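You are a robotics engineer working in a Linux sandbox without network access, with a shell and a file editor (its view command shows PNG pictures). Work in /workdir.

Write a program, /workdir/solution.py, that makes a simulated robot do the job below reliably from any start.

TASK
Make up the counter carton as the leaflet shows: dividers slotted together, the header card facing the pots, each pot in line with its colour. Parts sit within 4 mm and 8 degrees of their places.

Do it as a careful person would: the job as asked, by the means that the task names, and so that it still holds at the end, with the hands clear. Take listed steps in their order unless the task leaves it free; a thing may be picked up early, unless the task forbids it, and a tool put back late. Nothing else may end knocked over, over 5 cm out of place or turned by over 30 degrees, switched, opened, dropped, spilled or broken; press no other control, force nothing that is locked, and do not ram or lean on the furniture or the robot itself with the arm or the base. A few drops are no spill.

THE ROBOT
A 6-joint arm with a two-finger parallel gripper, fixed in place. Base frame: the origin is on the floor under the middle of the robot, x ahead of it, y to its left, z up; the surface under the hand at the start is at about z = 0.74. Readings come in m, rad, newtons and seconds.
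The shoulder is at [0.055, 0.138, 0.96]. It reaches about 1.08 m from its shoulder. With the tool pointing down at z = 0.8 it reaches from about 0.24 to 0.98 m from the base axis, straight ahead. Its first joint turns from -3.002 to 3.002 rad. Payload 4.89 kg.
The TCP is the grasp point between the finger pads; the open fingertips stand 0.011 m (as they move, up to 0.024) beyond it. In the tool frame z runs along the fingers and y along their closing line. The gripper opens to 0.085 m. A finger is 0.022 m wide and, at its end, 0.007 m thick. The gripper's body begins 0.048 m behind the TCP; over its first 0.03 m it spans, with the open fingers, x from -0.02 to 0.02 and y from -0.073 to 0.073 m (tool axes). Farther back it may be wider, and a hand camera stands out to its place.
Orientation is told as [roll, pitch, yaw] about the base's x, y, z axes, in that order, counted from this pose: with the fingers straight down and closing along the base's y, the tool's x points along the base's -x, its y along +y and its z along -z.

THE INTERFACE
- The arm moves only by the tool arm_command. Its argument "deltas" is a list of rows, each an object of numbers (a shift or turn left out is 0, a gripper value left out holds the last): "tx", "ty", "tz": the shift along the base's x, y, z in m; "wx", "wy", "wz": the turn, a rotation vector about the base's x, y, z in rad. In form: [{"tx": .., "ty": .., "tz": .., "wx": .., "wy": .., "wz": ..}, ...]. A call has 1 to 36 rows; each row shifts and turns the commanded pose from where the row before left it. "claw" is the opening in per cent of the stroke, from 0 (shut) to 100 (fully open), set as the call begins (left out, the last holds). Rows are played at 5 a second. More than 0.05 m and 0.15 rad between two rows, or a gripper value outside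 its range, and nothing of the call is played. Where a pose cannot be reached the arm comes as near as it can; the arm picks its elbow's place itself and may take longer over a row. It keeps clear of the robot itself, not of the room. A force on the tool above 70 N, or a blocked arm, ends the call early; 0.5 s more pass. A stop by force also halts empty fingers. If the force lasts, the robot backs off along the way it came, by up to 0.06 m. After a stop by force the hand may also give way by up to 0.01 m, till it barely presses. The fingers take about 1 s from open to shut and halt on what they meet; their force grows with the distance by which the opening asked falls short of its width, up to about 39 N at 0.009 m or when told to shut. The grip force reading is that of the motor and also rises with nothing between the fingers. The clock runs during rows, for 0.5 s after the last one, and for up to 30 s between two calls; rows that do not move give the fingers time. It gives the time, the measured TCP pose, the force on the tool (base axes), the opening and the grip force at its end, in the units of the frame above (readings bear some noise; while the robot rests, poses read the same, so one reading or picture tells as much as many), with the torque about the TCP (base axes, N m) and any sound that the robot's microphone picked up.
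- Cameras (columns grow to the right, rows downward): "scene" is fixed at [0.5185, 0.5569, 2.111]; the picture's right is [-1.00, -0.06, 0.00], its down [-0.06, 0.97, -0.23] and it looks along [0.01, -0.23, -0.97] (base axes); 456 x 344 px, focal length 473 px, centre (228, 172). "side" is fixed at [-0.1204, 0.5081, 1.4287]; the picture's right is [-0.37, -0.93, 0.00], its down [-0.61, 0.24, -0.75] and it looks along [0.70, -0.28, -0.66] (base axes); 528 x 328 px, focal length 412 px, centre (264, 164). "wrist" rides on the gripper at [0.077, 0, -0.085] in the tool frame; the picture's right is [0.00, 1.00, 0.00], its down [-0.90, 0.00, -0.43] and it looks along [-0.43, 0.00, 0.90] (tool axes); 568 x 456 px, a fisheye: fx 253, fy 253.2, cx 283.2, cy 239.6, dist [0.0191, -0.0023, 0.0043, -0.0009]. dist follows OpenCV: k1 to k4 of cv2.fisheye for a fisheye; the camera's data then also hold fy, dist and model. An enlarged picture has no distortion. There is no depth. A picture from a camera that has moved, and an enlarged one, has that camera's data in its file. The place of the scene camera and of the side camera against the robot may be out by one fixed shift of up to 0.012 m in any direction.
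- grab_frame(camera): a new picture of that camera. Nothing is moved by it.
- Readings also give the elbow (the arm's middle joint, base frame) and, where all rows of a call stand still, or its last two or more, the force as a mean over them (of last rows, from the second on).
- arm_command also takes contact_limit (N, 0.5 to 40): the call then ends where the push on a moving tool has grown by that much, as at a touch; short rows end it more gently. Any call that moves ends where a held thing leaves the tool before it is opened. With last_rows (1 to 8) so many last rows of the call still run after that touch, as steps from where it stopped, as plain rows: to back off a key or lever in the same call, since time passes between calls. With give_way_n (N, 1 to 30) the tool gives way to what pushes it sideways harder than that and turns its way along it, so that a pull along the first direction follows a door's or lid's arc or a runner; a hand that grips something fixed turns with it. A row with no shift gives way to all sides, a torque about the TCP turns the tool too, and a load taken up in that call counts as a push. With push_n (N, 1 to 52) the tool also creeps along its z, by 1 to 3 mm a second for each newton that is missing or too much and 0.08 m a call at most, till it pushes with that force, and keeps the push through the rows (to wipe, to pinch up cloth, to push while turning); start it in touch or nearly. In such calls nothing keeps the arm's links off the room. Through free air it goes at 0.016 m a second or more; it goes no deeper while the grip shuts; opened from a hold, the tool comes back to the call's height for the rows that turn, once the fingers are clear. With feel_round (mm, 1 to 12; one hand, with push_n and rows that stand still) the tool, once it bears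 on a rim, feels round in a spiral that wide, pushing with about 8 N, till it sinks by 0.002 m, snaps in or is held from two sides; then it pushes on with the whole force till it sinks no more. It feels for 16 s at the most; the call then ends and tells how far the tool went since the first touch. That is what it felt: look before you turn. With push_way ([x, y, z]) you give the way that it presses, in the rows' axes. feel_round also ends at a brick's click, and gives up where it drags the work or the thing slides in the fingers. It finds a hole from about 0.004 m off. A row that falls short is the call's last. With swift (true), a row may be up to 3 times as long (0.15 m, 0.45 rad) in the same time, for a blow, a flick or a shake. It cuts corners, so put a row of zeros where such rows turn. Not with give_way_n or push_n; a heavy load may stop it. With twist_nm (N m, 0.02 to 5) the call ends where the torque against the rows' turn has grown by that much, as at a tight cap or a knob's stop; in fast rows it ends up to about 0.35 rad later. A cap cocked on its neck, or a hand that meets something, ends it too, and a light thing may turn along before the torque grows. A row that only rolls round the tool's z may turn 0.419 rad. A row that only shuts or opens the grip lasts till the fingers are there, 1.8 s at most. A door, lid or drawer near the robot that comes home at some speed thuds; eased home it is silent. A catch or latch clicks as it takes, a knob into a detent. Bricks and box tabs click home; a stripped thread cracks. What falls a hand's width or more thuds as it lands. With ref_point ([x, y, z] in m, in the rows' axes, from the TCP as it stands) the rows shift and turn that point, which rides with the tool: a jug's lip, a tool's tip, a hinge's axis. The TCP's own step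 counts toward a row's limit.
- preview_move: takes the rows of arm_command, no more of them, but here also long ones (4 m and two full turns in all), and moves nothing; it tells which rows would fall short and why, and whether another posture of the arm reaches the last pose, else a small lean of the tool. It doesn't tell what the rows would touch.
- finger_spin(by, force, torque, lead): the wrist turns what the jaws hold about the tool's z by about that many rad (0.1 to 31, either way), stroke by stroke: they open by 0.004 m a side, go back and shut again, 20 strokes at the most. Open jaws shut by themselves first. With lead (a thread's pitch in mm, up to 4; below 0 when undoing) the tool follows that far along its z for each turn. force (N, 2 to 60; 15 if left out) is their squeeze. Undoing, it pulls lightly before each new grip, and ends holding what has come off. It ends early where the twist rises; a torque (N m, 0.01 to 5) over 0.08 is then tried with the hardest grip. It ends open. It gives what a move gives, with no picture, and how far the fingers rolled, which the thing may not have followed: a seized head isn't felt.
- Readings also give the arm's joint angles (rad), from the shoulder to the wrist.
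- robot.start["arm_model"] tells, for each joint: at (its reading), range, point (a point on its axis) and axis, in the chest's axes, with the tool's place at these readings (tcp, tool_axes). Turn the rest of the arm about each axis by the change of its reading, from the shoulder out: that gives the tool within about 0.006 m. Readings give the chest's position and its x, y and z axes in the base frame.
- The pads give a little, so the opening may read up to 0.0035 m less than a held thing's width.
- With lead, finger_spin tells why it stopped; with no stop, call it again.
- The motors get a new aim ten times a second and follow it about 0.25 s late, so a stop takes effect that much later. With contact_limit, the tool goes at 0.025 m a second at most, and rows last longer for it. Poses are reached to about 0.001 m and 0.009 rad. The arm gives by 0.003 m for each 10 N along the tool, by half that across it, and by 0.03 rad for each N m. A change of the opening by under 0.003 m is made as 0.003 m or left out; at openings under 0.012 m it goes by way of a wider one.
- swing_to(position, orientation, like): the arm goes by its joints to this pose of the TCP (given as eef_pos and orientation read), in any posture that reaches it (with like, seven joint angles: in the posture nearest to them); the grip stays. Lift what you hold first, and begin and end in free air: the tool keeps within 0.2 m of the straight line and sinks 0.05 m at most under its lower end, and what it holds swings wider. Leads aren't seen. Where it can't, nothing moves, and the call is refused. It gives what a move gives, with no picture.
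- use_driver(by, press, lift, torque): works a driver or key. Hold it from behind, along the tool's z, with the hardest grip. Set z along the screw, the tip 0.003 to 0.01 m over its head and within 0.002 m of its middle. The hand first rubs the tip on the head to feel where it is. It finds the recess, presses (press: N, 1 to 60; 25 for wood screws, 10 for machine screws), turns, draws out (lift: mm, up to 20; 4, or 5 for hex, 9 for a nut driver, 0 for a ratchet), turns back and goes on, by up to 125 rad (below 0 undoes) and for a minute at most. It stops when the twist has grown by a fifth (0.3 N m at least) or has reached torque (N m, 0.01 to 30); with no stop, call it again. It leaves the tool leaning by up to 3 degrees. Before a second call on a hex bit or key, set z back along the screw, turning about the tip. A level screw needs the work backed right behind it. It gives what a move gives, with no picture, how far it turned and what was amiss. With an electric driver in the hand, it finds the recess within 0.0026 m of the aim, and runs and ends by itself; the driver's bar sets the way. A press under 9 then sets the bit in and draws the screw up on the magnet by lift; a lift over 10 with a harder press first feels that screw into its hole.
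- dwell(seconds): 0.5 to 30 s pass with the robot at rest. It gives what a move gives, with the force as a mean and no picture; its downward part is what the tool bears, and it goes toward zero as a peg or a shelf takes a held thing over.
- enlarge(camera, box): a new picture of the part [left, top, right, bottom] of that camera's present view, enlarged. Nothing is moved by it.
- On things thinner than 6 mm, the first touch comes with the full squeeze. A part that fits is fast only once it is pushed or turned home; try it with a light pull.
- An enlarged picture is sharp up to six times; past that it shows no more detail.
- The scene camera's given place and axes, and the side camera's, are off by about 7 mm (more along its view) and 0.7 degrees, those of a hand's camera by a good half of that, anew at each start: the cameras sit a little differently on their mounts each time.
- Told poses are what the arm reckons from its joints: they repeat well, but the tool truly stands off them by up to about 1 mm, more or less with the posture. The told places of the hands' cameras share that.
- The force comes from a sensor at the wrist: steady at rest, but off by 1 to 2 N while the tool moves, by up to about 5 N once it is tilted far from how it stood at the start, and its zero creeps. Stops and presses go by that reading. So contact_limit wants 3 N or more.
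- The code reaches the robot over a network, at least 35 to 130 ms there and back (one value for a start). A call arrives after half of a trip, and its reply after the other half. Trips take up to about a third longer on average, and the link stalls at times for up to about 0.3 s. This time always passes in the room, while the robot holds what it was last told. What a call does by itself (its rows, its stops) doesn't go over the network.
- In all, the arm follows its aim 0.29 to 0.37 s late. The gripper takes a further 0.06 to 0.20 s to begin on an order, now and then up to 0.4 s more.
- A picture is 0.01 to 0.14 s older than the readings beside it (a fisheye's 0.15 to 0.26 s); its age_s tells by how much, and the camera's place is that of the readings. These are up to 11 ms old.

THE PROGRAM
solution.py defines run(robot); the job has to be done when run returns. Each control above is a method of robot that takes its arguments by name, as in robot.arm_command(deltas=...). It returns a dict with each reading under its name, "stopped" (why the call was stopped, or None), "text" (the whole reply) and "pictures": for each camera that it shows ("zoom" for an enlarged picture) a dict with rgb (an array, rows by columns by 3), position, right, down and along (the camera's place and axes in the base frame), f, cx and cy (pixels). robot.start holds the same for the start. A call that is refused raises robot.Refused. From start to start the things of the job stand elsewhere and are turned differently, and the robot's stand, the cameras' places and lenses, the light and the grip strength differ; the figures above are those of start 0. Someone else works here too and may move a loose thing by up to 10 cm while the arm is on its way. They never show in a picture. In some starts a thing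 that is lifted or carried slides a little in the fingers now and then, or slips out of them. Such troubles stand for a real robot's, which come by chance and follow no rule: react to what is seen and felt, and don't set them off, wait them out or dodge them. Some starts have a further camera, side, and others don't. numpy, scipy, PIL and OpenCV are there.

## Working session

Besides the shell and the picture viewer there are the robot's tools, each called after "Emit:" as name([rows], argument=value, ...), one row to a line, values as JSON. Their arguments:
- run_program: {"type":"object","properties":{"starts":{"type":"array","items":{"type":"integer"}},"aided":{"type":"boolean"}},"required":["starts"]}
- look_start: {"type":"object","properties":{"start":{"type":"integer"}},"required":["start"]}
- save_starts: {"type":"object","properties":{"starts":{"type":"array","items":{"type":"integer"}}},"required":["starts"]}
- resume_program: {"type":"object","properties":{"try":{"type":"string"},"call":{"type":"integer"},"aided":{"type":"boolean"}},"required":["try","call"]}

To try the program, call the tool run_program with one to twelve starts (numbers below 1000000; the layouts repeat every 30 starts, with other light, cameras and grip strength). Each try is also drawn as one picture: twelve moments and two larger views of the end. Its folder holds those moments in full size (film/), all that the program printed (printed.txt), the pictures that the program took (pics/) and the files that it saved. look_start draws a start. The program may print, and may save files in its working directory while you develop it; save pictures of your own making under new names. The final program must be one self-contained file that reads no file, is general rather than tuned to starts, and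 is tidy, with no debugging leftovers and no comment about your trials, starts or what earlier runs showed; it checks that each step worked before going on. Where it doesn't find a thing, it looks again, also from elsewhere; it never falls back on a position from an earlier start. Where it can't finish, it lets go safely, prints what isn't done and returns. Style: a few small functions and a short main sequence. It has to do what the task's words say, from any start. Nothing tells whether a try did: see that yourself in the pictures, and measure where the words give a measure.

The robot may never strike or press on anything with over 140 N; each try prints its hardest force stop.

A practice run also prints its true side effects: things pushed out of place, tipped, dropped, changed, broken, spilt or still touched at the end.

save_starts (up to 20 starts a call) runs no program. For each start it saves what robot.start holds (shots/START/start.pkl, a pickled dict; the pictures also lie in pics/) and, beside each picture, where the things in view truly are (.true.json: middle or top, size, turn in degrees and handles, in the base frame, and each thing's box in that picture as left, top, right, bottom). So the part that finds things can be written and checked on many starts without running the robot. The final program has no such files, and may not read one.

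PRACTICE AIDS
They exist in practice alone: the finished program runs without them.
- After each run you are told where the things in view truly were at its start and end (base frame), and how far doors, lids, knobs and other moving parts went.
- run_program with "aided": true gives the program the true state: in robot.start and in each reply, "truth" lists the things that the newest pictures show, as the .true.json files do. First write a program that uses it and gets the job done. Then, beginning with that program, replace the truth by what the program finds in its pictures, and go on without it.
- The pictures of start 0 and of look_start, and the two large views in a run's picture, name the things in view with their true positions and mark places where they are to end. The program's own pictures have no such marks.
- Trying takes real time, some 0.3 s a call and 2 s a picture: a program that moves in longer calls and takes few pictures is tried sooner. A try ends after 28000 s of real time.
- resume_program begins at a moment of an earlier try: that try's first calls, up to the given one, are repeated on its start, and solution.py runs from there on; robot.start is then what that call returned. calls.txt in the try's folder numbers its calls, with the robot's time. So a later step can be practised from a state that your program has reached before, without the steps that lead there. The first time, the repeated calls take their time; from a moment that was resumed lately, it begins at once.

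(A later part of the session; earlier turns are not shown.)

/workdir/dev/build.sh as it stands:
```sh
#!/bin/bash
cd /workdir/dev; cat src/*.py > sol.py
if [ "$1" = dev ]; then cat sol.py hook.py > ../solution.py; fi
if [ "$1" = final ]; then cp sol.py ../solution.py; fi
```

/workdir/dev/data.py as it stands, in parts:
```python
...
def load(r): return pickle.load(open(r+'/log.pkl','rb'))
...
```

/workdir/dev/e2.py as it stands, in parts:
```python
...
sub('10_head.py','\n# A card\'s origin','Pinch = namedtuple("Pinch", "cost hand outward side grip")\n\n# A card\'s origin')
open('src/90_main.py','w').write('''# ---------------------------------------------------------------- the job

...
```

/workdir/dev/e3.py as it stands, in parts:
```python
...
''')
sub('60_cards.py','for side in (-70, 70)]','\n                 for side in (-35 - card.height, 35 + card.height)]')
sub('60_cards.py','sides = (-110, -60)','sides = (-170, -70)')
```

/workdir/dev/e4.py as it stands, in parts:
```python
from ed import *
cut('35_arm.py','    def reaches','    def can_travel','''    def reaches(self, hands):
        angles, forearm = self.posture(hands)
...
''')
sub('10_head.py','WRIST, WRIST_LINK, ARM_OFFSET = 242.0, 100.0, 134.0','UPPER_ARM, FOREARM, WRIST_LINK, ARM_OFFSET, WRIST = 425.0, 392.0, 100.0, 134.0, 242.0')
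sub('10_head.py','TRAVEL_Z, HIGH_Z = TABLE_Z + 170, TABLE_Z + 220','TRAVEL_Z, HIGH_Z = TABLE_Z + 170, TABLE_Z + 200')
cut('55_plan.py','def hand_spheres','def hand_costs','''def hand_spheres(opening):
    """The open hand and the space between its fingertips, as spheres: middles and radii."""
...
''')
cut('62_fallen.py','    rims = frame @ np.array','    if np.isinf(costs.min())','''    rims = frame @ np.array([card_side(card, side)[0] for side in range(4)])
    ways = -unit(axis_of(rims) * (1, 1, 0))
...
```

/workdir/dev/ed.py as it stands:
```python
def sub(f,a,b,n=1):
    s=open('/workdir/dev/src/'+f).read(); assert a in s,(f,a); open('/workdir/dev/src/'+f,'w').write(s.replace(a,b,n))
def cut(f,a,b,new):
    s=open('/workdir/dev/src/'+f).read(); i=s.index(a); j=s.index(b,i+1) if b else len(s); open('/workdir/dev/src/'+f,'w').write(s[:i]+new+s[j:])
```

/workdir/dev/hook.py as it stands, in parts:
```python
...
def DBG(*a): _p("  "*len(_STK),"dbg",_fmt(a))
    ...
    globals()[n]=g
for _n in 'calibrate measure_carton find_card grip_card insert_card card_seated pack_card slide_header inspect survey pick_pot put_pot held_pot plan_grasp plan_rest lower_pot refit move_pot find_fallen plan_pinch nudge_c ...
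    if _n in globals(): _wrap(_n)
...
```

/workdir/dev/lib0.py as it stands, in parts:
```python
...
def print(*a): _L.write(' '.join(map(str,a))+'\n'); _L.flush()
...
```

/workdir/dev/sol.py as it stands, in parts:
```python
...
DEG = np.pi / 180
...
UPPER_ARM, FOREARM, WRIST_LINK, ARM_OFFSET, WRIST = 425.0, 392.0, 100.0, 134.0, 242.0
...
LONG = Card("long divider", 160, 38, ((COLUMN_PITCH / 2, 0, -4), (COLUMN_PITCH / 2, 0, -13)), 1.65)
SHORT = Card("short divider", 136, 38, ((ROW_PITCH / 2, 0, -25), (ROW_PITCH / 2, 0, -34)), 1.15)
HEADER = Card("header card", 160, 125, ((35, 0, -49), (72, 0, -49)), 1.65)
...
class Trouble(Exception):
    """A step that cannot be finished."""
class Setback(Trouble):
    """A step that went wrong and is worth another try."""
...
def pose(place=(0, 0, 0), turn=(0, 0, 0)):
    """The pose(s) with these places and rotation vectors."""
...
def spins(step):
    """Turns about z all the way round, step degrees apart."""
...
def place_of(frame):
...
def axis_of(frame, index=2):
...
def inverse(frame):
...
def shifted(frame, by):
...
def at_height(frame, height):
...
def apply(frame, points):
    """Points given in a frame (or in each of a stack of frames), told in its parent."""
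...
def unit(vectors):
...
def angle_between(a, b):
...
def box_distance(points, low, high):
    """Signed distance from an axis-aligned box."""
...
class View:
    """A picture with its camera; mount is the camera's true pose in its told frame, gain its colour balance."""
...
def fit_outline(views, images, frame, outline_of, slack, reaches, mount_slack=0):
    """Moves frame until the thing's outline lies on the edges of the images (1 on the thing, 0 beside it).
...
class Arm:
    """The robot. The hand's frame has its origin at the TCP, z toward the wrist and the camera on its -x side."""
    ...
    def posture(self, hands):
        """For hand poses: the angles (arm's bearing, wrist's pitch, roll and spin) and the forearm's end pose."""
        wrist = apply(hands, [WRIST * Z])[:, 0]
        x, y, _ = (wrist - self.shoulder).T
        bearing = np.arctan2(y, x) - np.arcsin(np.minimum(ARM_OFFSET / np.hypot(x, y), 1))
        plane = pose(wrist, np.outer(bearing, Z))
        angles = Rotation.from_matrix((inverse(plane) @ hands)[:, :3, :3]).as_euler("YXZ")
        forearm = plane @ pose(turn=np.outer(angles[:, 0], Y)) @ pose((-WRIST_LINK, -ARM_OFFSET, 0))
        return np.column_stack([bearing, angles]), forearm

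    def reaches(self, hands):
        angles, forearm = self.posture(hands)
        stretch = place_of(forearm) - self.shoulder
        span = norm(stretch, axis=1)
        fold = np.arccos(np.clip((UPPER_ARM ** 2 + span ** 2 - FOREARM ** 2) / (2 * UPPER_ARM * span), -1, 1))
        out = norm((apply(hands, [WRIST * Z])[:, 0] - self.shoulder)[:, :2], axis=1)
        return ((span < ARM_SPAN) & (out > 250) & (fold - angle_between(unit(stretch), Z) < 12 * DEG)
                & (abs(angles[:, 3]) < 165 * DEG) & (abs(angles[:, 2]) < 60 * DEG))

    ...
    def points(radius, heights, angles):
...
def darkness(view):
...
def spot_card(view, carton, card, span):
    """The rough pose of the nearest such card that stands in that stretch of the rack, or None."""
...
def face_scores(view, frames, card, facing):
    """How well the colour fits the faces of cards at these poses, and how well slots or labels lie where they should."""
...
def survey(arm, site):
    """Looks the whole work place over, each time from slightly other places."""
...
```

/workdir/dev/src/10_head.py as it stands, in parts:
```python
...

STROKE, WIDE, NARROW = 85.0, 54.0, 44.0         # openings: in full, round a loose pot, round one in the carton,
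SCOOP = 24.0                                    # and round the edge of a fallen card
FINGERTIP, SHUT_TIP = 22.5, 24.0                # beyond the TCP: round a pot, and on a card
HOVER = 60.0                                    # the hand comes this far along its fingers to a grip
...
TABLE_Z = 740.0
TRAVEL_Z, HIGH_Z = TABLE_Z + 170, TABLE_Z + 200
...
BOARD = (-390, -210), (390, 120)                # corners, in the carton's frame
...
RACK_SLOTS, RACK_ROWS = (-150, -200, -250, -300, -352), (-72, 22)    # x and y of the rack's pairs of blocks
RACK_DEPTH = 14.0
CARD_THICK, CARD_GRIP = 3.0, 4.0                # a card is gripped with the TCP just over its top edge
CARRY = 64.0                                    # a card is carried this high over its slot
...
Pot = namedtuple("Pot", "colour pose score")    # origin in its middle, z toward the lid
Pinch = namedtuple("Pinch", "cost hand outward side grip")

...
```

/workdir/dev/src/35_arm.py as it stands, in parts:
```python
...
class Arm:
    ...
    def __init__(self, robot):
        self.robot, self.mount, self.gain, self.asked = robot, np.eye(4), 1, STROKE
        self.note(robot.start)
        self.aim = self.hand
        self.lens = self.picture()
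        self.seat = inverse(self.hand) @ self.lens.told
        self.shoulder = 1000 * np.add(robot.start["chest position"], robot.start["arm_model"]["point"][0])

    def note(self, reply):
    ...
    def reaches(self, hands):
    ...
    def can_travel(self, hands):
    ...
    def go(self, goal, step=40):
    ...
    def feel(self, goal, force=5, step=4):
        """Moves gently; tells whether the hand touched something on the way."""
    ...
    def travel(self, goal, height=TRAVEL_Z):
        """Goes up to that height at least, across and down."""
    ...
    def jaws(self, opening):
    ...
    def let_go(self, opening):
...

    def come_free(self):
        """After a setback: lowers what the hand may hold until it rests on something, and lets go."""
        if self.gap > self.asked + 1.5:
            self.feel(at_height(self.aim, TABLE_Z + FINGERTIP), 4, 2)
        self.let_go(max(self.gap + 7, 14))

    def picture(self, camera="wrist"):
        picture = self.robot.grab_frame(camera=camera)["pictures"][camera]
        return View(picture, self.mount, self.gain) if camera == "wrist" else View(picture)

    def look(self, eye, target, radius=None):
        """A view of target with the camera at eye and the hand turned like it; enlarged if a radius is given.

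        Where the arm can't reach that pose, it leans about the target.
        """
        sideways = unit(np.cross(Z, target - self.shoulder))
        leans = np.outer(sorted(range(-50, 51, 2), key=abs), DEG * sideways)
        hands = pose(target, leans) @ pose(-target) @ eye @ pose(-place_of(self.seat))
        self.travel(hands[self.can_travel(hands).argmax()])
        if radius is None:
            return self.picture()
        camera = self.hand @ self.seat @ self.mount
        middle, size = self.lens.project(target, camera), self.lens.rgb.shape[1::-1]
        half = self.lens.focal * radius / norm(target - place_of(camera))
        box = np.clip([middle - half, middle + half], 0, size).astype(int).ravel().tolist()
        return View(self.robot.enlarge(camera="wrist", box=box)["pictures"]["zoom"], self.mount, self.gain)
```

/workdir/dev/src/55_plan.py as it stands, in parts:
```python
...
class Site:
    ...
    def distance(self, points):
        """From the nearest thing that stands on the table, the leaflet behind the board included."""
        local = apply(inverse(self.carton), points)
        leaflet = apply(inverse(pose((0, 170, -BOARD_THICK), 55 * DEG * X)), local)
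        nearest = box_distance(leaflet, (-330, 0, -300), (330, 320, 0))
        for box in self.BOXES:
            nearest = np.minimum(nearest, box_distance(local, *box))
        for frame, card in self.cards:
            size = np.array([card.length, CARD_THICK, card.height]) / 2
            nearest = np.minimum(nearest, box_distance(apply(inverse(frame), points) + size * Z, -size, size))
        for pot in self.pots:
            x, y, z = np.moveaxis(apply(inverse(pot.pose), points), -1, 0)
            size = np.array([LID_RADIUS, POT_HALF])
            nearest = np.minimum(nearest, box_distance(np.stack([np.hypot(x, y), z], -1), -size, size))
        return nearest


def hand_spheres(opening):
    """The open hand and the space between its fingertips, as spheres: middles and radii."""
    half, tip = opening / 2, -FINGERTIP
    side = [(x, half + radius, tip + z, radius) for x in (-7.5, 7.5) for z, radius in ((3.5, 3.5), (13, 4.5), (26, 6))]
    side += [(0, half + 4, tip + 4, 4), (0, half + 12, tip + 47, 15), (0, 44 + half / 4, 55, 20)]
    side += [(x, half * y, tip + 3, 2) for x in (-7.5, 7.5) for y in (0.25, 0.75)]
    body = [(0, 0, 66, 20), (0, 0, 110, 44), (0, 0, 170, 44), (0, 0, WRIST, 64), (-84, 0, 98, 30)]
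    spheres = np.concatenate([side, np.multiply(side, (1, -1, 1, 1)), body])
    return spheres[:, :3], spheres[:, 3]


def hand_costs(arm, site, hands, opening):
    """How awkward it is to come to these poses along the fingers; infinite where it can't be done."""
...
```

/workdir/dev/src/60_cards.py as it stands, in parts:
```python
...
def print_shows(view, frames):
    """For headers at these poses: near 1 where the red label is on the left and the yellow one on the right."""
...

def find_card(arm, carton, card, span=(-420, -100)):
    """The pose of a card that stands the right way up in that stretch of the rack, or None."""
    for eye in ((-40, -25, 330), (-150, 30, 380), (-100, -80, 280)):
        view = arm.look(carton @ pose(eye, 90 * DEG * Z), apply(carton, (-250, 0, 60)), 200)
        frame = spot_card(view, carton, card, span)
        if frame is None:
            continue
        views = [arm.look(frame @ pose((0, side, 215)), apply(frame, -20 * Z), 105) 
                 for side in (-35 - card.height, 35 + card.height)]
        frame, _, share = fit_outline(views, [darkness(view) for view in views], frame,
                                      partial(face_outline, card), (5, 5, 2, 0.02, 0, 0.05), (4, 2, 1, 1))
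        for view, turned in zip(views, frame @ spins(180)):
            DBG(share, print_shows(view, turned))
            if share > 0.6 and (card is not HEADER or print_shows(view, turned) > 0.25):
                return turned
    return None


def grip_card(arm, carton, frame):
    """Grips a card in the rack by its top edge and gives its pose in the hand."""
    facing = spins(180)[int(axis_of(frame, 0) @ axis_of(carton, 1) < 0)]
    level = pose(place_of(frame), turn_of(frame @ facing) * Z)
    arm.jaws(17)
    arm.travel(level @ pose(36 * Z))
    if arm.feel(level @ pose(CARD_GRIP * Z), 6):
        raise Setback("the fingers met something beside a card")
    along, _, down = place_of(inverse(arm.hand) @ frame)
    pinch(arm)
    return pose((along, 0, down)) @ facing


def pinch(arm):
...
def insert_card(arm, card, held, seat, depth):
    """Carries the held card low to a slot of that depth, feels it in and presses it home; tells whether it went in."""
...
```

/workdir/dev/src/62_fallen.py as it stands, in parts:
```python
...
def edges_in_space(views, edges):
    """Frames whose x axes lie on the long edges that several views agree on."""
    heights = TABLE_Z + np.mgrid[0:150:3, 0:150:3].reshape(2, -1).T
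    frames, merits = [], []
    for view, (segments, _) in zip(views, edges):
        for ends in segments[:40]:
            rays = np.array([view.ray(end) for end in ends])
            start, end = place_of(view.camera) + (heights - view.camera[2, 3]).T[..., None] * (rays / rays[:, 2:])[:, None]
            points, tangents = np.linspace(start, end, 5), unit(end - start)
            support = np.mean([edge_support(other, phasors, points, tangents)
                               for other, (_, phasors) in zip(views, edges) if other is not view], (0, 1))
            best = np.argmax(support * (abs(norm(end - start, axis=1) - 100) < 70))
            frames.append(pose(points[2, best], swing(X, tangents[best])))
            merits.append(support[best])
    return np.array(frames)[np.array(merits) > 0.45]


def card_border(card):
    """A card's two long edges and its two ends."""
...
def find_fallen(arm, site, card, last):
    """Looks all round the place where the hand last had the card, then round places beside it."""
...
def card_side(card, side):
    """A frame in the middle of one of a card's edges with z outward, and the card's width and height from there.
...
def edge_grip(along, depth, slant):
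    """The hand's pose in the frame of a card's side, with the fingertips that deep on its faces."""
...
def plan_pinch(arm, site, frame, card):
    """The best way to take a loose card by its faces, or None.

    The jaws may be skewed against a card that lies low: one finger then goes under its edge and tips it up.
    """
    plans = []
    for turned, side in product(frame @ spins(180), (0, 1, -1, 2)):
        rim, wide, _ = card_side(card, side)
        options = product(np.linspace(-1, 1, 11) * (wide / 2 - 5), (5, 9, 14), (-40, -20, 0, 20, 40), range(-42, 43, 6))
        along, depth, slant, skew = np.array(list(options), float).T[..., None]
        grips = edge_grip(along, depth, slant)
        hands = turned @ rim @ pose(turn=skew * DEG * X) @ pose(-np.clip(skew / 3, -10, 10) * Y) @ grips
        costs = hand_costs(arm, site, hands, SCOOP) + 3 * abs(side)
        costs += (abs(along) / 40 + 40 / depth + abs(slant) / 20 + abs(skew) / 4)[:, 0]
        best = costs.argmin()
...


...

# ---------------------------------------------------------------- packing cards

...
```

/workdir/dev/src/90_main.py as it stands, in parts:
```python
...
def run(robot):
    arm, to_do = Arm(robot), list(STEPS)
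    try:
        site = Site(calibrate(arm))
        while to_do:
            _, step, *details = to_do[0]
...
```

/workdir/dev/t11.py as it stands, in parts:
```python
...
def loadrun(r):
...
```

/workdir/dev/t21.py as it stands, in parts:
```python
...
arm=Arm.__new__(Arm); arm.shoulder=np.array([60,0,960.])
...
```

```bash
cd /workdir/dev && cat t11.py | head -30; sed -n 204,208p ../runs/025_start6/calls.txt | cut -c1-400; python - <<'E'
import json,glob,numpy as np
for s in range(30):
    T={}
    for f in glob.glob(f'/workdir/shots/{s}/pics/*.true.json'):
        J=json.load(open(f)); J=J if isinstance(J,list) else J.get('things',J)
        for t in J: T[t['name']]=t
    if s==0: print({k:v for k,v in T.items() if 'leaf' in k})
    l=T.get('carton leaflet'); h=T.get('header card')
    if l and h:
        d=1000*(np.array(l['centre'])-h['centre']); print(s,round((d[0]-d[1])/2**.5-352),round((d[0]+d[1])/2**.5-25),l['yaw'],end=' | ')
E
```

```text
from data import *
from sol import *
import sys,time,itertools
def loadrun(r):
    D=pickle.load(open(r+'/log.pkl','rb')); L=D['log']; c,m,C=D['cal']
    v=View([e for e in L if e['cam']=='zoom'][0]['pic'],m); g=WOOD/np.median(sample(v.rgb,v.project(apply(c@spins(3),[135*X])[:,0])),0)
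    return L,c,m,g
def groups(L,tag):
    out=[]
    for e in L:
        if e['tag'].endswith(tag):
            if out and e['n']-out[-1][-1]['n']<=3 and (tag!='survey' or len(out[-1])<5): out[-1].append(e)
            else: out.append([e])
    return out
if __name__=='__main__':
  for r in sys.argv[3:]:
    L,c,m,g=loadrun(r); tag=sys.argv[1]
    for es in eval('groups(L,tag)['+sys.argv[2]+']'):
        vs=[View(e['pic'],m,g) for e in es]; T={tuple(np.round(t['centre'],2)):t for e in es for t in e['truth'] if 'pot' in t['name']}
        site=Site(c); t0=time.time()
        mid=place_of(c) if tag=='survey' else np.mean([place_of(v.camera) for v in vs],0); R=1000 if tag=='survey' else 100
        note_pots(site,vs,mid,R); good=[];fp=[];err=[]
        for p in site.pots:
            k=min(T,key=lambda k:norm(np.array(k)*1000-place_of(p.pose))) if T else None
            d=norm(np.array(T[k]['centre'])*1000-place_of(p.pose)) if T else 99
            if d<6 and p.colour in T[k]['name'] and abs(angle_between(axis_of(p.pose),Z)/DEG-T[k]['tilt'])<10: good.append(p.score);err.append(d);T.pop(k)
            else: fp.append((p.colour[0],np.round(place_of(inverse(c)@p.pose)).astype(int).tolist(),round(float(p.score),2),round(float(p.pose[2,2]),1)))
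        print(r[-6:],es[0]['n'],f'{time.time()-t0:.1f}s n={len(good)} min={min(good+[1]):.2f} err={max(err+[0]):.1f}','FP',fp,'MISS',[(t['name'][0],np.round(apply(inverse(c),np.array(k)*1000)).astype(int).tolist(),t['tilt']) for k,t in T.items() if norm((np.array(k)*1000-mid)[:2])<R])
204 354.6 s arm_command
205 361.1 s arm_command
206 362.8 s arm_command
207 363.9 s arm_command
208 365.8 s arm_command
{}
```

```bash
cd /workdir/dev && cat > t22.py <<'E'
from t11 import *
import sol
for r in sorted(glob.glob('../runs/02[45]_*')):
    L,c,m,g=loadrun(r)
    t=[t for e in L[:20] for t in e['truth'] or [] if 'leaflet' in t['name']]
    if t: t=t[0]; print(r[-12:],np.round(apply(inverse(c),1000*np.array(t['centre']))),{k:v for k,v in t.items() if k in('size','yaw','tilt')})
L,c,m,g=loadrun('../runs/025_start6')
S=pickle.load(open('/workdir/shots/6/start.pkl','rb'))
a=Arm.__new__(Arm); a.shoulder=1000*np.add(S["chest position"],S["arm_model"]["point"][0])
h=c@pose((-207.6,94.4,66.2),np.array((-45,12.8,0.4))*DEG)
an,f=a.posture(h[None]); print(an/DEG)
for p in (apply(h,WRIST*Z),apply(f[0],0*Y),apply(f[0],ARM_OFFSET*Y),apply(h,(-84,0,98))):
    l=apply(inverse(c),p); print(np.round(l),np.round(apply(inverse(pose((0,170,-9),55*DEG*X)),l)))
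E
python t22.py
```

```text
/024_start26 [103. 278. 123.] {'size': [0.42, 0.193, 0.265], 'yaw': -45.0, 'tilt': 0}
/024_start37 [-25. 285. 124.] {'size': [0.42, 0.193, 0.265], 'yaw': -57.0, 'tilt': 0}
/024_start41 [ 39. 291. 124.] {'size': [0.42, 0.193, 0.265], 'yaw': -52.0, 'tilt': 0}
/024_start56 [103. 278. 124.] {'size': [0.42, 0.193, 0.265], 'yaw': -45.0, 'tilt': 0}
s/025_start0 [-54. 283. 124.] {'size': [0.42, 0.193, 0.265], 'yaw': -48.0, 'tilt': 0}
s/025_start1 [-25. 268. 125.] {'size': [0.42, 0.193, 0.265], 'yaw': -41.0, 'tilt': 0}
s/025_start2 [ 73. 251. 124.] {'size': [0.42, 0.193, 0.265], 'yaw': -44.0, 'tilt': 0}
s/025_start3 [  5. 284. 124.] {'size': [0.42, 0.193, 0.265], 'yaw': -42.0, 'tilt': 0}
s/025_start4 [-29. 280. 124.] {'size': [0.42, 0.193, 0.265], 'yaw': -41.0, 'tilt': 0}
s/025_start6 [-85. 260. 124.] {'size': [0.42, 0.193, 0.265], 'yaw': -40.0, 'tilt': 0}
[[ 30.68  46.78   0.99 -74.84]]
[-160.  264.  232.] [-160.  251.   61.]
[-47. 165. 305.] [-47. 254. 184.]
[-177.  198.  305.] [-177.  273.  157.]
[-270.  170.  150.] [-270.  130.   92.]
```

```bash
cd /workdir/dev && cat > t23.py <<'E'
from t11 import *
import sol
for r in sorted(glob.glob('../runs/02[45]_*'))+sorted(glob.glob('../runs/021_*')):
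    L,c,m,g=loadrun(r); es=[e for e in L if e['tag']=='pack_card/find_card']; out=[]
    for k,card in zip(range(0,len(es),3),(LONG,LONG,SHORT,SHORT,HEADER)):
        vs=[View(e['pic'],m,g) for e in es[k:k+3]]
        f=spot_card(vs[0],c,card,(-420,-100))
        if f is None: out.append('none'); continue
        f,_,share=fit_outline(vs[1:],[darkness(v) for v in vs[1:]],f,partial(face_outline,card),(5,5,2,.02,0,.05),(4,2,1,1))
        out.append(card.name[0]+str([round(float(face_scores(v,(t@pose(-1.5*Y))[None],card,np.array([-1]))[1][0]),2) for v,t in zip(vs[1:],f@spins(180))]))
    print(r[-12:],*out)
E
python t23.py
```

```text
/024_start26 l[0.88, 0.54] l[0.62, 0.95] s[0.12, 0.24] s[-0.12, 0.37] h[0.6, 0.06]
/024_start37 l[0.71, 0.37] l[0.62, 0.41] s[0.57, 0.48] s[-0.01, 0.2] h[0.49, -0.07]
/024_start41 l[0.83, 0.8] l[0.46, 0.85] s[0.21, 0.68] s[-0.27, 0.66] h[0.52, -0.02]
/024_start56 l[0.43, 0.6] l[0.32, 0.87] s[-0.1, 0.57] s[0.14, 0.67] h[0.67, -0.0]
s/025_start0 l[0.37, 0.42] l[0.09, 0.94] s[-0.17, 0.47] s[0.1, 0.5] h[0.63, 0.01]
s/025_start1 l[0.64, 0.69] l[0.47, 0.91] s[0.01, 0.51] s[-0.15, 0.49] h[0.54, 0.01]
s/025_start2 l[0.7, 0.68]
s/025_start3 l[0.64, 0.69] l[0.63, 0.97]
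s/025_start4 l[0.81, 0.68] l[0.51, 0.98] s[-0.02, 0.51] s[-0.1, 0.25] h[0.57, -0.02]
s/025_start6 l[0.88, 0.74] l[0.61, 0.94] s[0.13, 0.48] s[0.28, 0.63] h[0.23, -0.03]
s/021_start0 l[0.35, 0.58] l[0.26, 0.82] s[-0.18, 0.27] s[0.0, 0.47] h[0.52, 0.02]
s/021_start1 l[0.59, 0.62] l[0.48, 0.9] s[0.03, 0.55] s[-0.17, 0.54] h[0.43, -0.01]
s/021_start2 l[0.77, 0.8] l[0.5, 0.92]
s/021_start3 l[0.58, 0.71] l[0.43, 0.96] s[-0.01, 0.67] s[-0.1, 0.65]
```

```bash
cd /workdir/dev && cp -r src src_bak2 && cat > e6.py <<'E'
from ed import *
f='10_head.py'
cut(f,'STROKE, WIDE','FINGERTIP','''STROKE, WIDE, NARROW = 85.0, 54.0, 44.0         # openings: in full, round a loose pot and round one in the carton
''')
sub(f,'"cost hand outward side grip"','"cost hand opening outward side grip"')
f='35_arm.py'
sub(f,'''        self.note(robot.start)
''','''        self.room = lambda points: points[..., 2] - TABLE_Z     # how far points are from what is known to be in the way
        self.note(robot.start)
''')
cut(f,'    def come_free','    def picture','''    def set_down(self):
        self.feel(at_height(self.aim, TABLE_Z + FINGERTIP), 4, 2)

    def come_free(self):
        """Lowers what the hand may hold until it rests on something, and lets go."""
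        if self.gap > self.asked + 1.5:
            self.set_down()
        self.let_go(max(self.gap + 7, 14))

''')
sub(f,"Where the arm can't reach that pose, it leans","Where the arm can't reach that pose or has no room there, it leans")
sub(f,'''        self.travel(hands[self.can_travel(hands).argmax()])
''','''        middles, radii = hand_spheres(STROKE)
        clear = np.all(self.room(apply(hands, middles)) > radii + 5, 1)
        self.travel(hands[np.argmax(2 * clear + self.can_travel(hands))])
''')
f='55_plan.py'
sub(f,'55 * DEG * X','62 * DEG * X')
sub(f,'(-330, 0, -300), (330, 320, 0)','(-330, 0, -300), (330, 330, 0)')
cut(f,'    half, tip = opening','    spheres = np','''    half, tip = opening / 2, -(FINGERTIP if opening > 30 else SHUT_TIP)
    side = [(x, half + y, tip + 0.5, 0.5) for x in (-10.5, 10.5) for y in (0.5, 6.5)]
    side += [(x, half + radius, tip + z, radius) for x in (-7.5, 7.5) for z, radius in ((11, 4.5), (26, 6))]
    side += [(0, half + 4, tip + 4, 4), (0, half + 12, tip + 47, 15), (0, 44 + half / 4, 55, 20)]
    side += [(x, half * y, tip + 3, 2) for x in (-7.5, 7.5) for y in (0.25, 0.75)]
    body = [(0, 0, 66, 20), (0, 0, 110, 44), (0, 0, 170, 44), (-84, 0, 98, 30), (0, 0, WRIST, 64), (0, 0, WRIST + 45, 64)]
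''')
f='60_cards.py'
cut(f,'def find_card','def grip_card','''def find_card(arm, carton, card, span=(-420, -100), least_marks=-1):
    """The pose of a card that stands in that stretch of the rack, or None; with marks over 0 it is the right way up."""
    for eye in ((-40, -25, 330), (-150, 30, 380), (-100, -80, 280)):
        view = arm.look(carton @ pose(eye, 90 * DEG * Z), apply(carton, (-250, 0, 60)), 200)
        frame = spot_card(view, carton, card, span)
        if frame is None:
            continue
        views = [arm.look(frame @ pose((0, side, 215)), apply(frame, -20 * Z), 105)
                 for side in (-35 - card.height, 35 + card.height)]
        frame, _, share = fit_outline(views, [darkness(view) for view in views], frame,
                                      partial(face_outline, card), (5, 5, 2, 0.02, 0, 0.05), (4, 2, 1, 1))
        faces = list(zip(views, frame @ spins(180)))
        marks = np.mean([face_scores(view, face @ pose([-CARD_THICK / 2 * Y]), card, -1)[1] for view, face in faces])
        for view, face in faces:
            DBG(share, marks, print_shows(view, face))
            if share > 0.6 and (print_shows(view, face) > 0.25 if card is HEADER else marks > least_marks):
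                return face
    return None


''')
f='62_fallen.py'
sub(f,'np.mgrid[0:150:3, 0:150:3]','np.mgrid[0:175:3, 0:175:3]')
cut(f,'    for turned, side in product(frame','# ---------------------------------------------------------------- packing cards','''    for turned, side, opening in product(frame @ spins(180), (0, 1, -1, 2), (24, 15)):
        rim, wide, _ = card_side(card, side)
        options = product(np.linspace(-1, 1, 11) * (wide / 2 - 8), (5, 9, 14), (-40, -20, 0, 20, 40), range(-42, 43, 6))
        options = [option for option in options if option[1] * abs(np.tan(option[3] * DEG)) < opening - 10]
        along, depth, slant, skew = np.array(options).T[..., None]
        grips, off_middle = edge_grip(along, depth, slant), (opening / 2 - 2) * np.clip(-skew / 30, -1, 1)
        hands = turned @ rim @ pose(turn=skew * DEG * X) @ pose(off_middle * Y) @ grips
        costs = hand_costs(arm, site, hands, opening) + 3 * abs(side) + 120 / opening
        costs += (abs(along) / 30 + 40 / depth + abs(slant) / 20 + abs(skew) / 4)[:, 0]
        best = costs.argmin()
        plans.append(Pinch(costs[best], hands[best], opening, axis_of(turned @ rim), side, grips[best]))
    return min((plan for plan in plans if np.isfinite(plan.cost)), key=lambda plan: plan.cost, default=None)


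def plan_nudge(arm, site, frame, card):
    """How shut fingers best slide a card to the board's edge: the hand's pose beside the card, and the push."""
    middle, border = apply(frame, -card.height / 2 * Z), apply(frame, card_border(card)[:, 0])
    plans = []
    for side in range(4):
        rim = frame @ card_side(card, side)[0]
        way = -unit(axis_of(rim) * (1, 1, 0))
        route = np.outer(range(0, 400, 2), way)
        route = route[box_distance(apply(inverse(site.carton), middle + route)[:, :2], *BOARD) < -7]
        blocked = np.any(site.distance(route[:, None] + border + 3 * Z) < 0)
        tip = pose(place_of(rim) - 15 * way, np.arctan2(-way[0], way[1]) * Z)
        for spin, aside in product(spins(180), (0, -9, 9)):
            hands = tip @ spin @ edge_grip(aside, 0, np.array([[0], [-15], [15]]))
            costs = hand_costs(arm, site, shifted(hands, 5 * Z), 0) + abs(aside) / 9
            costs += 6 * blocked + len(route) / 50 + 3 * way @ axis_of(site.carton, 1)
            plans.append((costs.min(), hands[costs.argmin()], way * max(2 * len(route) + 8, 14)))
    cost, hand, push = min(plans, key=lambda plan: plan[0])
    if np.isinf(cost):
        raise Setback(f"the hand can't get at the {card.name}")
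    return hand, push


def nudge_card(arm, site, frame, card):
    """Slides a card that lies too flat until part of it hangs over the board's edge; gives its new pose."""
    hand, push = plan_nudge(arm, site, frame, card)
    site.failed.append(shifted(hand, 5 * Z))
    arm.jaws(0)
    arm.travel(hand @ pose(HOVER * Z))
    if arm.feel(hand @ pose(-6 * Z), 4, 3):
        arm.go(shifted(arm.aim, Z))
    start = arm.hand
    arm.feel(shifted(arm.aim, push), 6, 5)
    arm.go(shifted(arm.aim, -4 * unit(push)))
    return shifted(frame, place_of(arm.hand - start))


def scoop_card(arm, plan):
    """Comes at the card's edge in the card's own plane, a little higher after each touch; pinches it and lifts it."""
    arm.jaws(plan.opening)
    near = shifted(plan.hand, 14 * plan.outward)
    arm.travel(near @ pose(40 * Z), HIGH_Z)
    touches = int(arm.feel(near))
    while arm.feel(shifted(plan.hand, 1.5 * touches * Z), 5, 3):
        touches += 1
        if touches > 3:
            raise Setback("the fingers met something beside a card")
        arm.go(shifted(arm.aim, 1.5 * Z + 3 * plan.outward))
    arm.jaws(0)
    arm.go(shifted(arm.aim, 100 * Z), 8)
    pinch(arm)


def stand_card(arm, site, card, side, *grips):
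    """Stands the held card in a free slot, that side up, where the hand has room for these grips (the first is on).

    Gives the frame of that side.
    """
    _, wide, tall = card_side(card, side)
    spots = product(RACK_SLOTS[-1:] if card is HEADER else RACK_SLOTS[:-1], (-25, -48, -72) if wide > 100 else [-25])
    spots = np.repeat([(x, y, tall) for x, y in spots], 2, 0)
    tops = site.carton @ pose(spots, np.outer(np.resize((90, -90), len(spots)), DEG * Z))
    height = TABLE_Z + 130 + card.length
    free = site.distance(apply(tops, [(x * wide, 0, 30 - tall) for x in (-0.5, 0, 0.5)])).min(1) > 8
    free &= arm.reaches(at_height(tops @ grips[0], height))
    costs = np.where(free, sum(hand_costs(arm, site, tops @ grip, 14) for grip in grips) - spots[:, 1] / 25, np.inf)
    if np.isinf(costs.min()):
        raise Setback(f"there is no room to stand the {card.name} up")
    top = tops[costs.argmin()]
    arm.travel(shifted(top @ grips[0], CARRY * Z), height)
    insert_card(arm, card._replace(length=wide, height=tall), inverse(grips[0]), top, RACK_DEPTH)
    arm.set_down()
    return top


def right_card(arm, site, card, side, grip):
    """Slides the loosened fingers round the standing card, edge by edge, and leaves it upright; gives its pose."""
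    while side:
        rim, wide, _ = card_side(card, side)
        step = -np.sign(side)
        corner = edge_grip(step * (wide / 2 - 12), 12, 45 * step)
        top = stand_card(arm, site, card, side, grip, corner)
        arm.jaws(12)
        arm.go(shifted(arm.aim, -6 * Z))
        arm.go(top @ corner, 8)
        pinch(arm)
        side += step
        grip = inverse(card_side(card, side)[0]) @ rim @ corner
    top = stand_card(arm, site, card, 0, grip)
    arm.let_go(14)
    return top


def recover_card(arm, site, card, slot, last):
    """Gets a card that came from that slot and was lost near last back into the rack; gives its pose there."""
    for _ in range(12):
        x = place_of(inverse(site.carton) @ slot)[0]
        racked = find_card(arm, site.carton, card, (x - 6, x + 6), least_marks=0)
        if racked is not None:
            return racked
        if not site.pots:
            survey(arm, site)
        last = find_fallen(arm, site, card, last)
        plan = plan_pinch(arm, site, last, card)
        try:
            if plan is None:
                last = nudge_card(arm, site, last, card)
            else:
                site.failed.append(plan.hand)
                scoop_card(arm, plan)
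                last = slot = right_card(arm, site, card, plan.side, plan.grip)
        except Setback as setback:
            DBG(str(setback))
            last = arm.hand
            arm.come_free()
    raise Trouble(f"the {card.name} fell and could not be stood up again")


''')
f='90_main.py'
sub(f,'''        while to_do:''','''        arm.room = site.distance
        while to_do:''')
E
python e6.py && sed -i 's/ nudge_card scoop_card/ plan_nudge stand_card nudge_card scoop_card/' hook.py && sed -i 's/(\\S+), <.\*?>, \\\[/(\\S+), <.*?>, \\S+, \\[/' rec.py && grep -n plan_pinch rec.py && ./build.sh && cat t21.py t10.py
```

```text
8:        elif s.startswith('< plan_pinch'): m=re.match(r'< plan_pinch \((\S+), <.*?>, \S+, \[.*?\], (-?\d), <\[(.*?)\] \[(.*?)\]',s); out+=' plan:'+(f'c{m[1]} side{m[2]} slant{m[4].split()[1]}' if m else 'none')
from t17 import *
D=pickle.load(open('falls.pkl','rb'))
arm=Arm.__new__(Arm); arm.shoulder=np.array([60,0,960.])
for k in sys.argv[1:] or D:
    d=D[k]; site,card,vs=case(d); t0=time.time(); p=plan_pinch(arm,site,d['found'],card)
    print(k,f'{time.time()-t0:.0f}s',p and (round(p.cost,1),p.side,place_of(p.grip@pose(-24*Z)).round(),round(turn_of(p.grip)[1]/DEG),round(angle_between(axis_of(p.hand),Z)/DEG)))
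from data import *
from sol import *
import time,sys
LAY=pickle.load(open('lay.pkl','rb'))
arm=Arm.__new__(Arm); arm.shoulder=np.array([60,0,960.])
for s in map(int,sys.argv[1:]):
    c,T=LAY[s]; site=Site(pose(c,-45*DEG*Z)); C=site.carton
    for t in T:
        if 'pot' in t['name']:
            l=apply(inverse(C),np.array(t['centre'])*1000)
            F=C@pose([*l[:2],30]) if t['tilt']<10 else C@pose([*l[:2],-9],(0 if l[0]>400 else 90)*DEG*Z)@LYING
            site.pots.append(Pot(t['name'].split()[0],F,1))
    out=[];t0=time.time(); done=[]
    for k,col in enumerate(COLOURS):
        for y in (47,0,-47):
            cell=C@pose(((k-1)*55,y,34)); steps=[]
            pot=min([p for p in site.pots if p.colour==col and not any(p is d for d in done)],key=lambda p:norm(place_of(p.pose-cell)))
            for i in range(5):
                site.pots=[p for p in site.pots if p is not pot]
                try: g=plan_grasp(arm,site,pot,WIDE); rest=plan_rest(arm,site,g,cell)
                except Trouble as e: steps.append('FAIL '+str(e)); break
                h=pot.pose@g; a,f=arm.posture(h[None])
                steps.append(f"th{angle_between(axis_of(g),Z)/DEG:.0f} s{apply(g,-11*Z)[2]:.0f} tilt{angle_between(axis_of(h),Z)/DEG:.0f} roll{np.arcsin(h[2,1])/DEG:.0f} spin{a[0,3]/DEG:.0f} sp{norm(place_of(f[0])-arm.shoulder):.0f}")
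                pot=Pot(col,rest,1); site.pots.append(pot)
                if norm(place_of(rest-cell))<1: done.append(pot); break
            if len(steps)>1 or 'FAIL' in steps[0]: out.append(' > '.join(steps[:-1] if 'th0' in steps[-1] else steps))
    print(s,f'{time.time()-t0:.0f}s',' | '.join(out),flush=True)
```

```bash
cd /workdir/dev && (timeout 560 python t10.py 26 20 7 25 13 2 3 4 8 9 10 14 > o1.txt & timeout 560 python t10.py 11 16 15 17 18 19 21 22 23 27 29 > o2.txt; wait); cat o1.txt o2.txt | sed 's/ roll-\?0//g; s/ spin[-0-9]*//g' | cut -c1-260
```

```text
26 17s th20 s23 tilt20 sp792 | th100 s22 tilt11 roll5 sp783 > th50 s26 tilt40 sp711 | th130 s-21 tilt41 roll10 sp804 > th50 s26 tilt40 sp711
20 16s th85 s23 tilt5 sp771 > th50 s26 tilt40 sp691 | th115 s-20 tilt25 sp790 > th50 s26 tilt40 sp717
7 17s th110 s-20 tilt20 sp793 > th55 s26 tilt35 sp628 | th10 s28 tilt10 sp793
25 18s th10 s23 tilt10 sp789 | th110 s-20 tilt22 roll10 sp784 > th50 s26 tilt40 sp730
13 17s th105 s-19 tilt15 sp790 > th50 s26 tilt40 sp747 | th110 s21 tilt25 roll15 sp797 > th50 s26 tilt40 sp730
2 13s th110 s21 tilt20 sp792 > th50 s26 tilt40 sp756
3 18s th90 s23 tilt0 sp785 > th50 s26 tilt40 sp745
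4 16s th10 s23 tilt10 sp789 | th95 s23 tilt7 roll5 sp785 > th50 s26 tilt40 sp746
8 18s th75 s24 tilt15 sp768 > th50 s26 tilt40 sp708 | th90 s23 tilt15 roll15 sp789 > th50 s26 tilt40 sp743
9 18s th90 s-18 tilt5 roll-5 sp777 > th50 s26 tilt40 sp732 | th85 s23 tilt5 sp773 > th50 s26 tilt40 sp716
10 16s th90 s23 tilt0 sp779 > th50 s26 tilt40 sp734
14 15s th75 s24 tilt15 sp748 > th50 s26 tilt40 sp711
11 22s th95 s23 tilt7 roll5 sp781 > th50 s26 tilt40 sp690 | th20 s23 tilt20 sp793 | th110 s-20 tilt21 roll-5 sp782 > th50 s26 tilt40 sp737
16 21s th105 s-19 tilt15 sp783 > th50 s26 tilt40 sp710 | th100 s-1 tilt18 roll15 sp793 > th50 s26 tilt40 sp710
15 16s th100 s-19 tilt10 sp786 > th50 s26 tilt40 sp464
17 21s th30 s23 tilt30 sp785 | th10 s23 tilt10 sp774 | th90 s23 tilt5 roll5 sp783 > th50 s26 tilt40 sp711
18 16s th70 s25 tilt20 sp758 > th50 s26 tilt40 sp716
19 19s th80 s-17 tilt10 sp774 > th50 s26 tilt40 sp367 | th70 s25 tilt20 sp716 > th50 s26 tilt40 sp687
21 21s th10 s23 tilt10 sp777 | th15 s23 tilt15 sp783 | th105 s22 tilt18 roll10 sp786 > th50 s26 tilt40 sp732
22 16s th80 s-17 tilt10 sp759 > th50 s26 tilt40 sp333
23 16s th90 s-18 tilt0 sp787 > th50 s26 tilt40 sp716
27 18s th95 s23 tilt5 sp787 > th50 s26 tilt40 sp732 | th105 s22 tilt18 roll10 sp786 > th50 s26 tilt40 sp732
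29 16s th90 s23 tilt0 sp773 > th50 s26 tilt40 sp502/workdir/dev/sol.py:293: UserWarning: Gimbal lock detected. Setting third angle to zero since it is not possible to uniquely determine all angles.
  return self.reaches(hands) & self.reaches(at_height(hands, TRAVEL_Z))
```

```bash
cd /workdir/dev && cat > e7.py <<'E'
from ed import *
f='35_arm.py'
cut(f,'        angles = Rotation.from_matrix((inverse(plane)','    def reaches','''        local = inverse(plane) @ hands
        pitch, spin = np.arctan2(local[:, 0, 2], local[:, 2, 2]), np.arctan2(local[:, 1, 0], local[:, 1, 1])
        roll = angle_between(axis_of(local), Y) - np.pi / 2
        forearm = plane @ pose(turn=np.outer(pitch, Y)) @ pose((-WRIST_LINK, -ARM_OFFSET, 0))
        return np.column_stack([bearing, pitch, roll, spin]), forearm

''')
E
cat > t24.py <<'E'
from sol import *
a=Arm.__new__(Arm); a.shoulder=np.array([60,0,960.]); r=np.random.default_rng(1)
H=pose(r.normal(0,100,(3,3))+(600,200,900),r.normal(0,.5,(3,3))); print(a.posture(H)[0].round(4).tolist(), place_of(a.posture(H)[1]).round(1).tolist())
E
python t24.py; python e7.py && ./build.sh && python t24.py && cat sol.py drop2.py hook.py > ../solution.py
```

```text
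[[0.1885, 0.0066, 0.1471, 0.0858], [0.5118, 0.1583, -0.3427, -0.7832], [0.1064, -0.0351, 0.2978, -0.259]] [[569.7, 97.2, 1173.1], [440.7, 213.8, 1185.5], [460.6, 42.8, 1164.2]]
[[0.1885, 0.0066, 0.1471, 0.0858], [0.5118, 0.1583, -0.3427, -0.7832], [0.1064, -0.0351, 0.2978, -0.259]] [[569.7, 97.2, 1173.1], [440.7, 213.8, 1185.5], [460.6, 42.8, 1164.2]]
```

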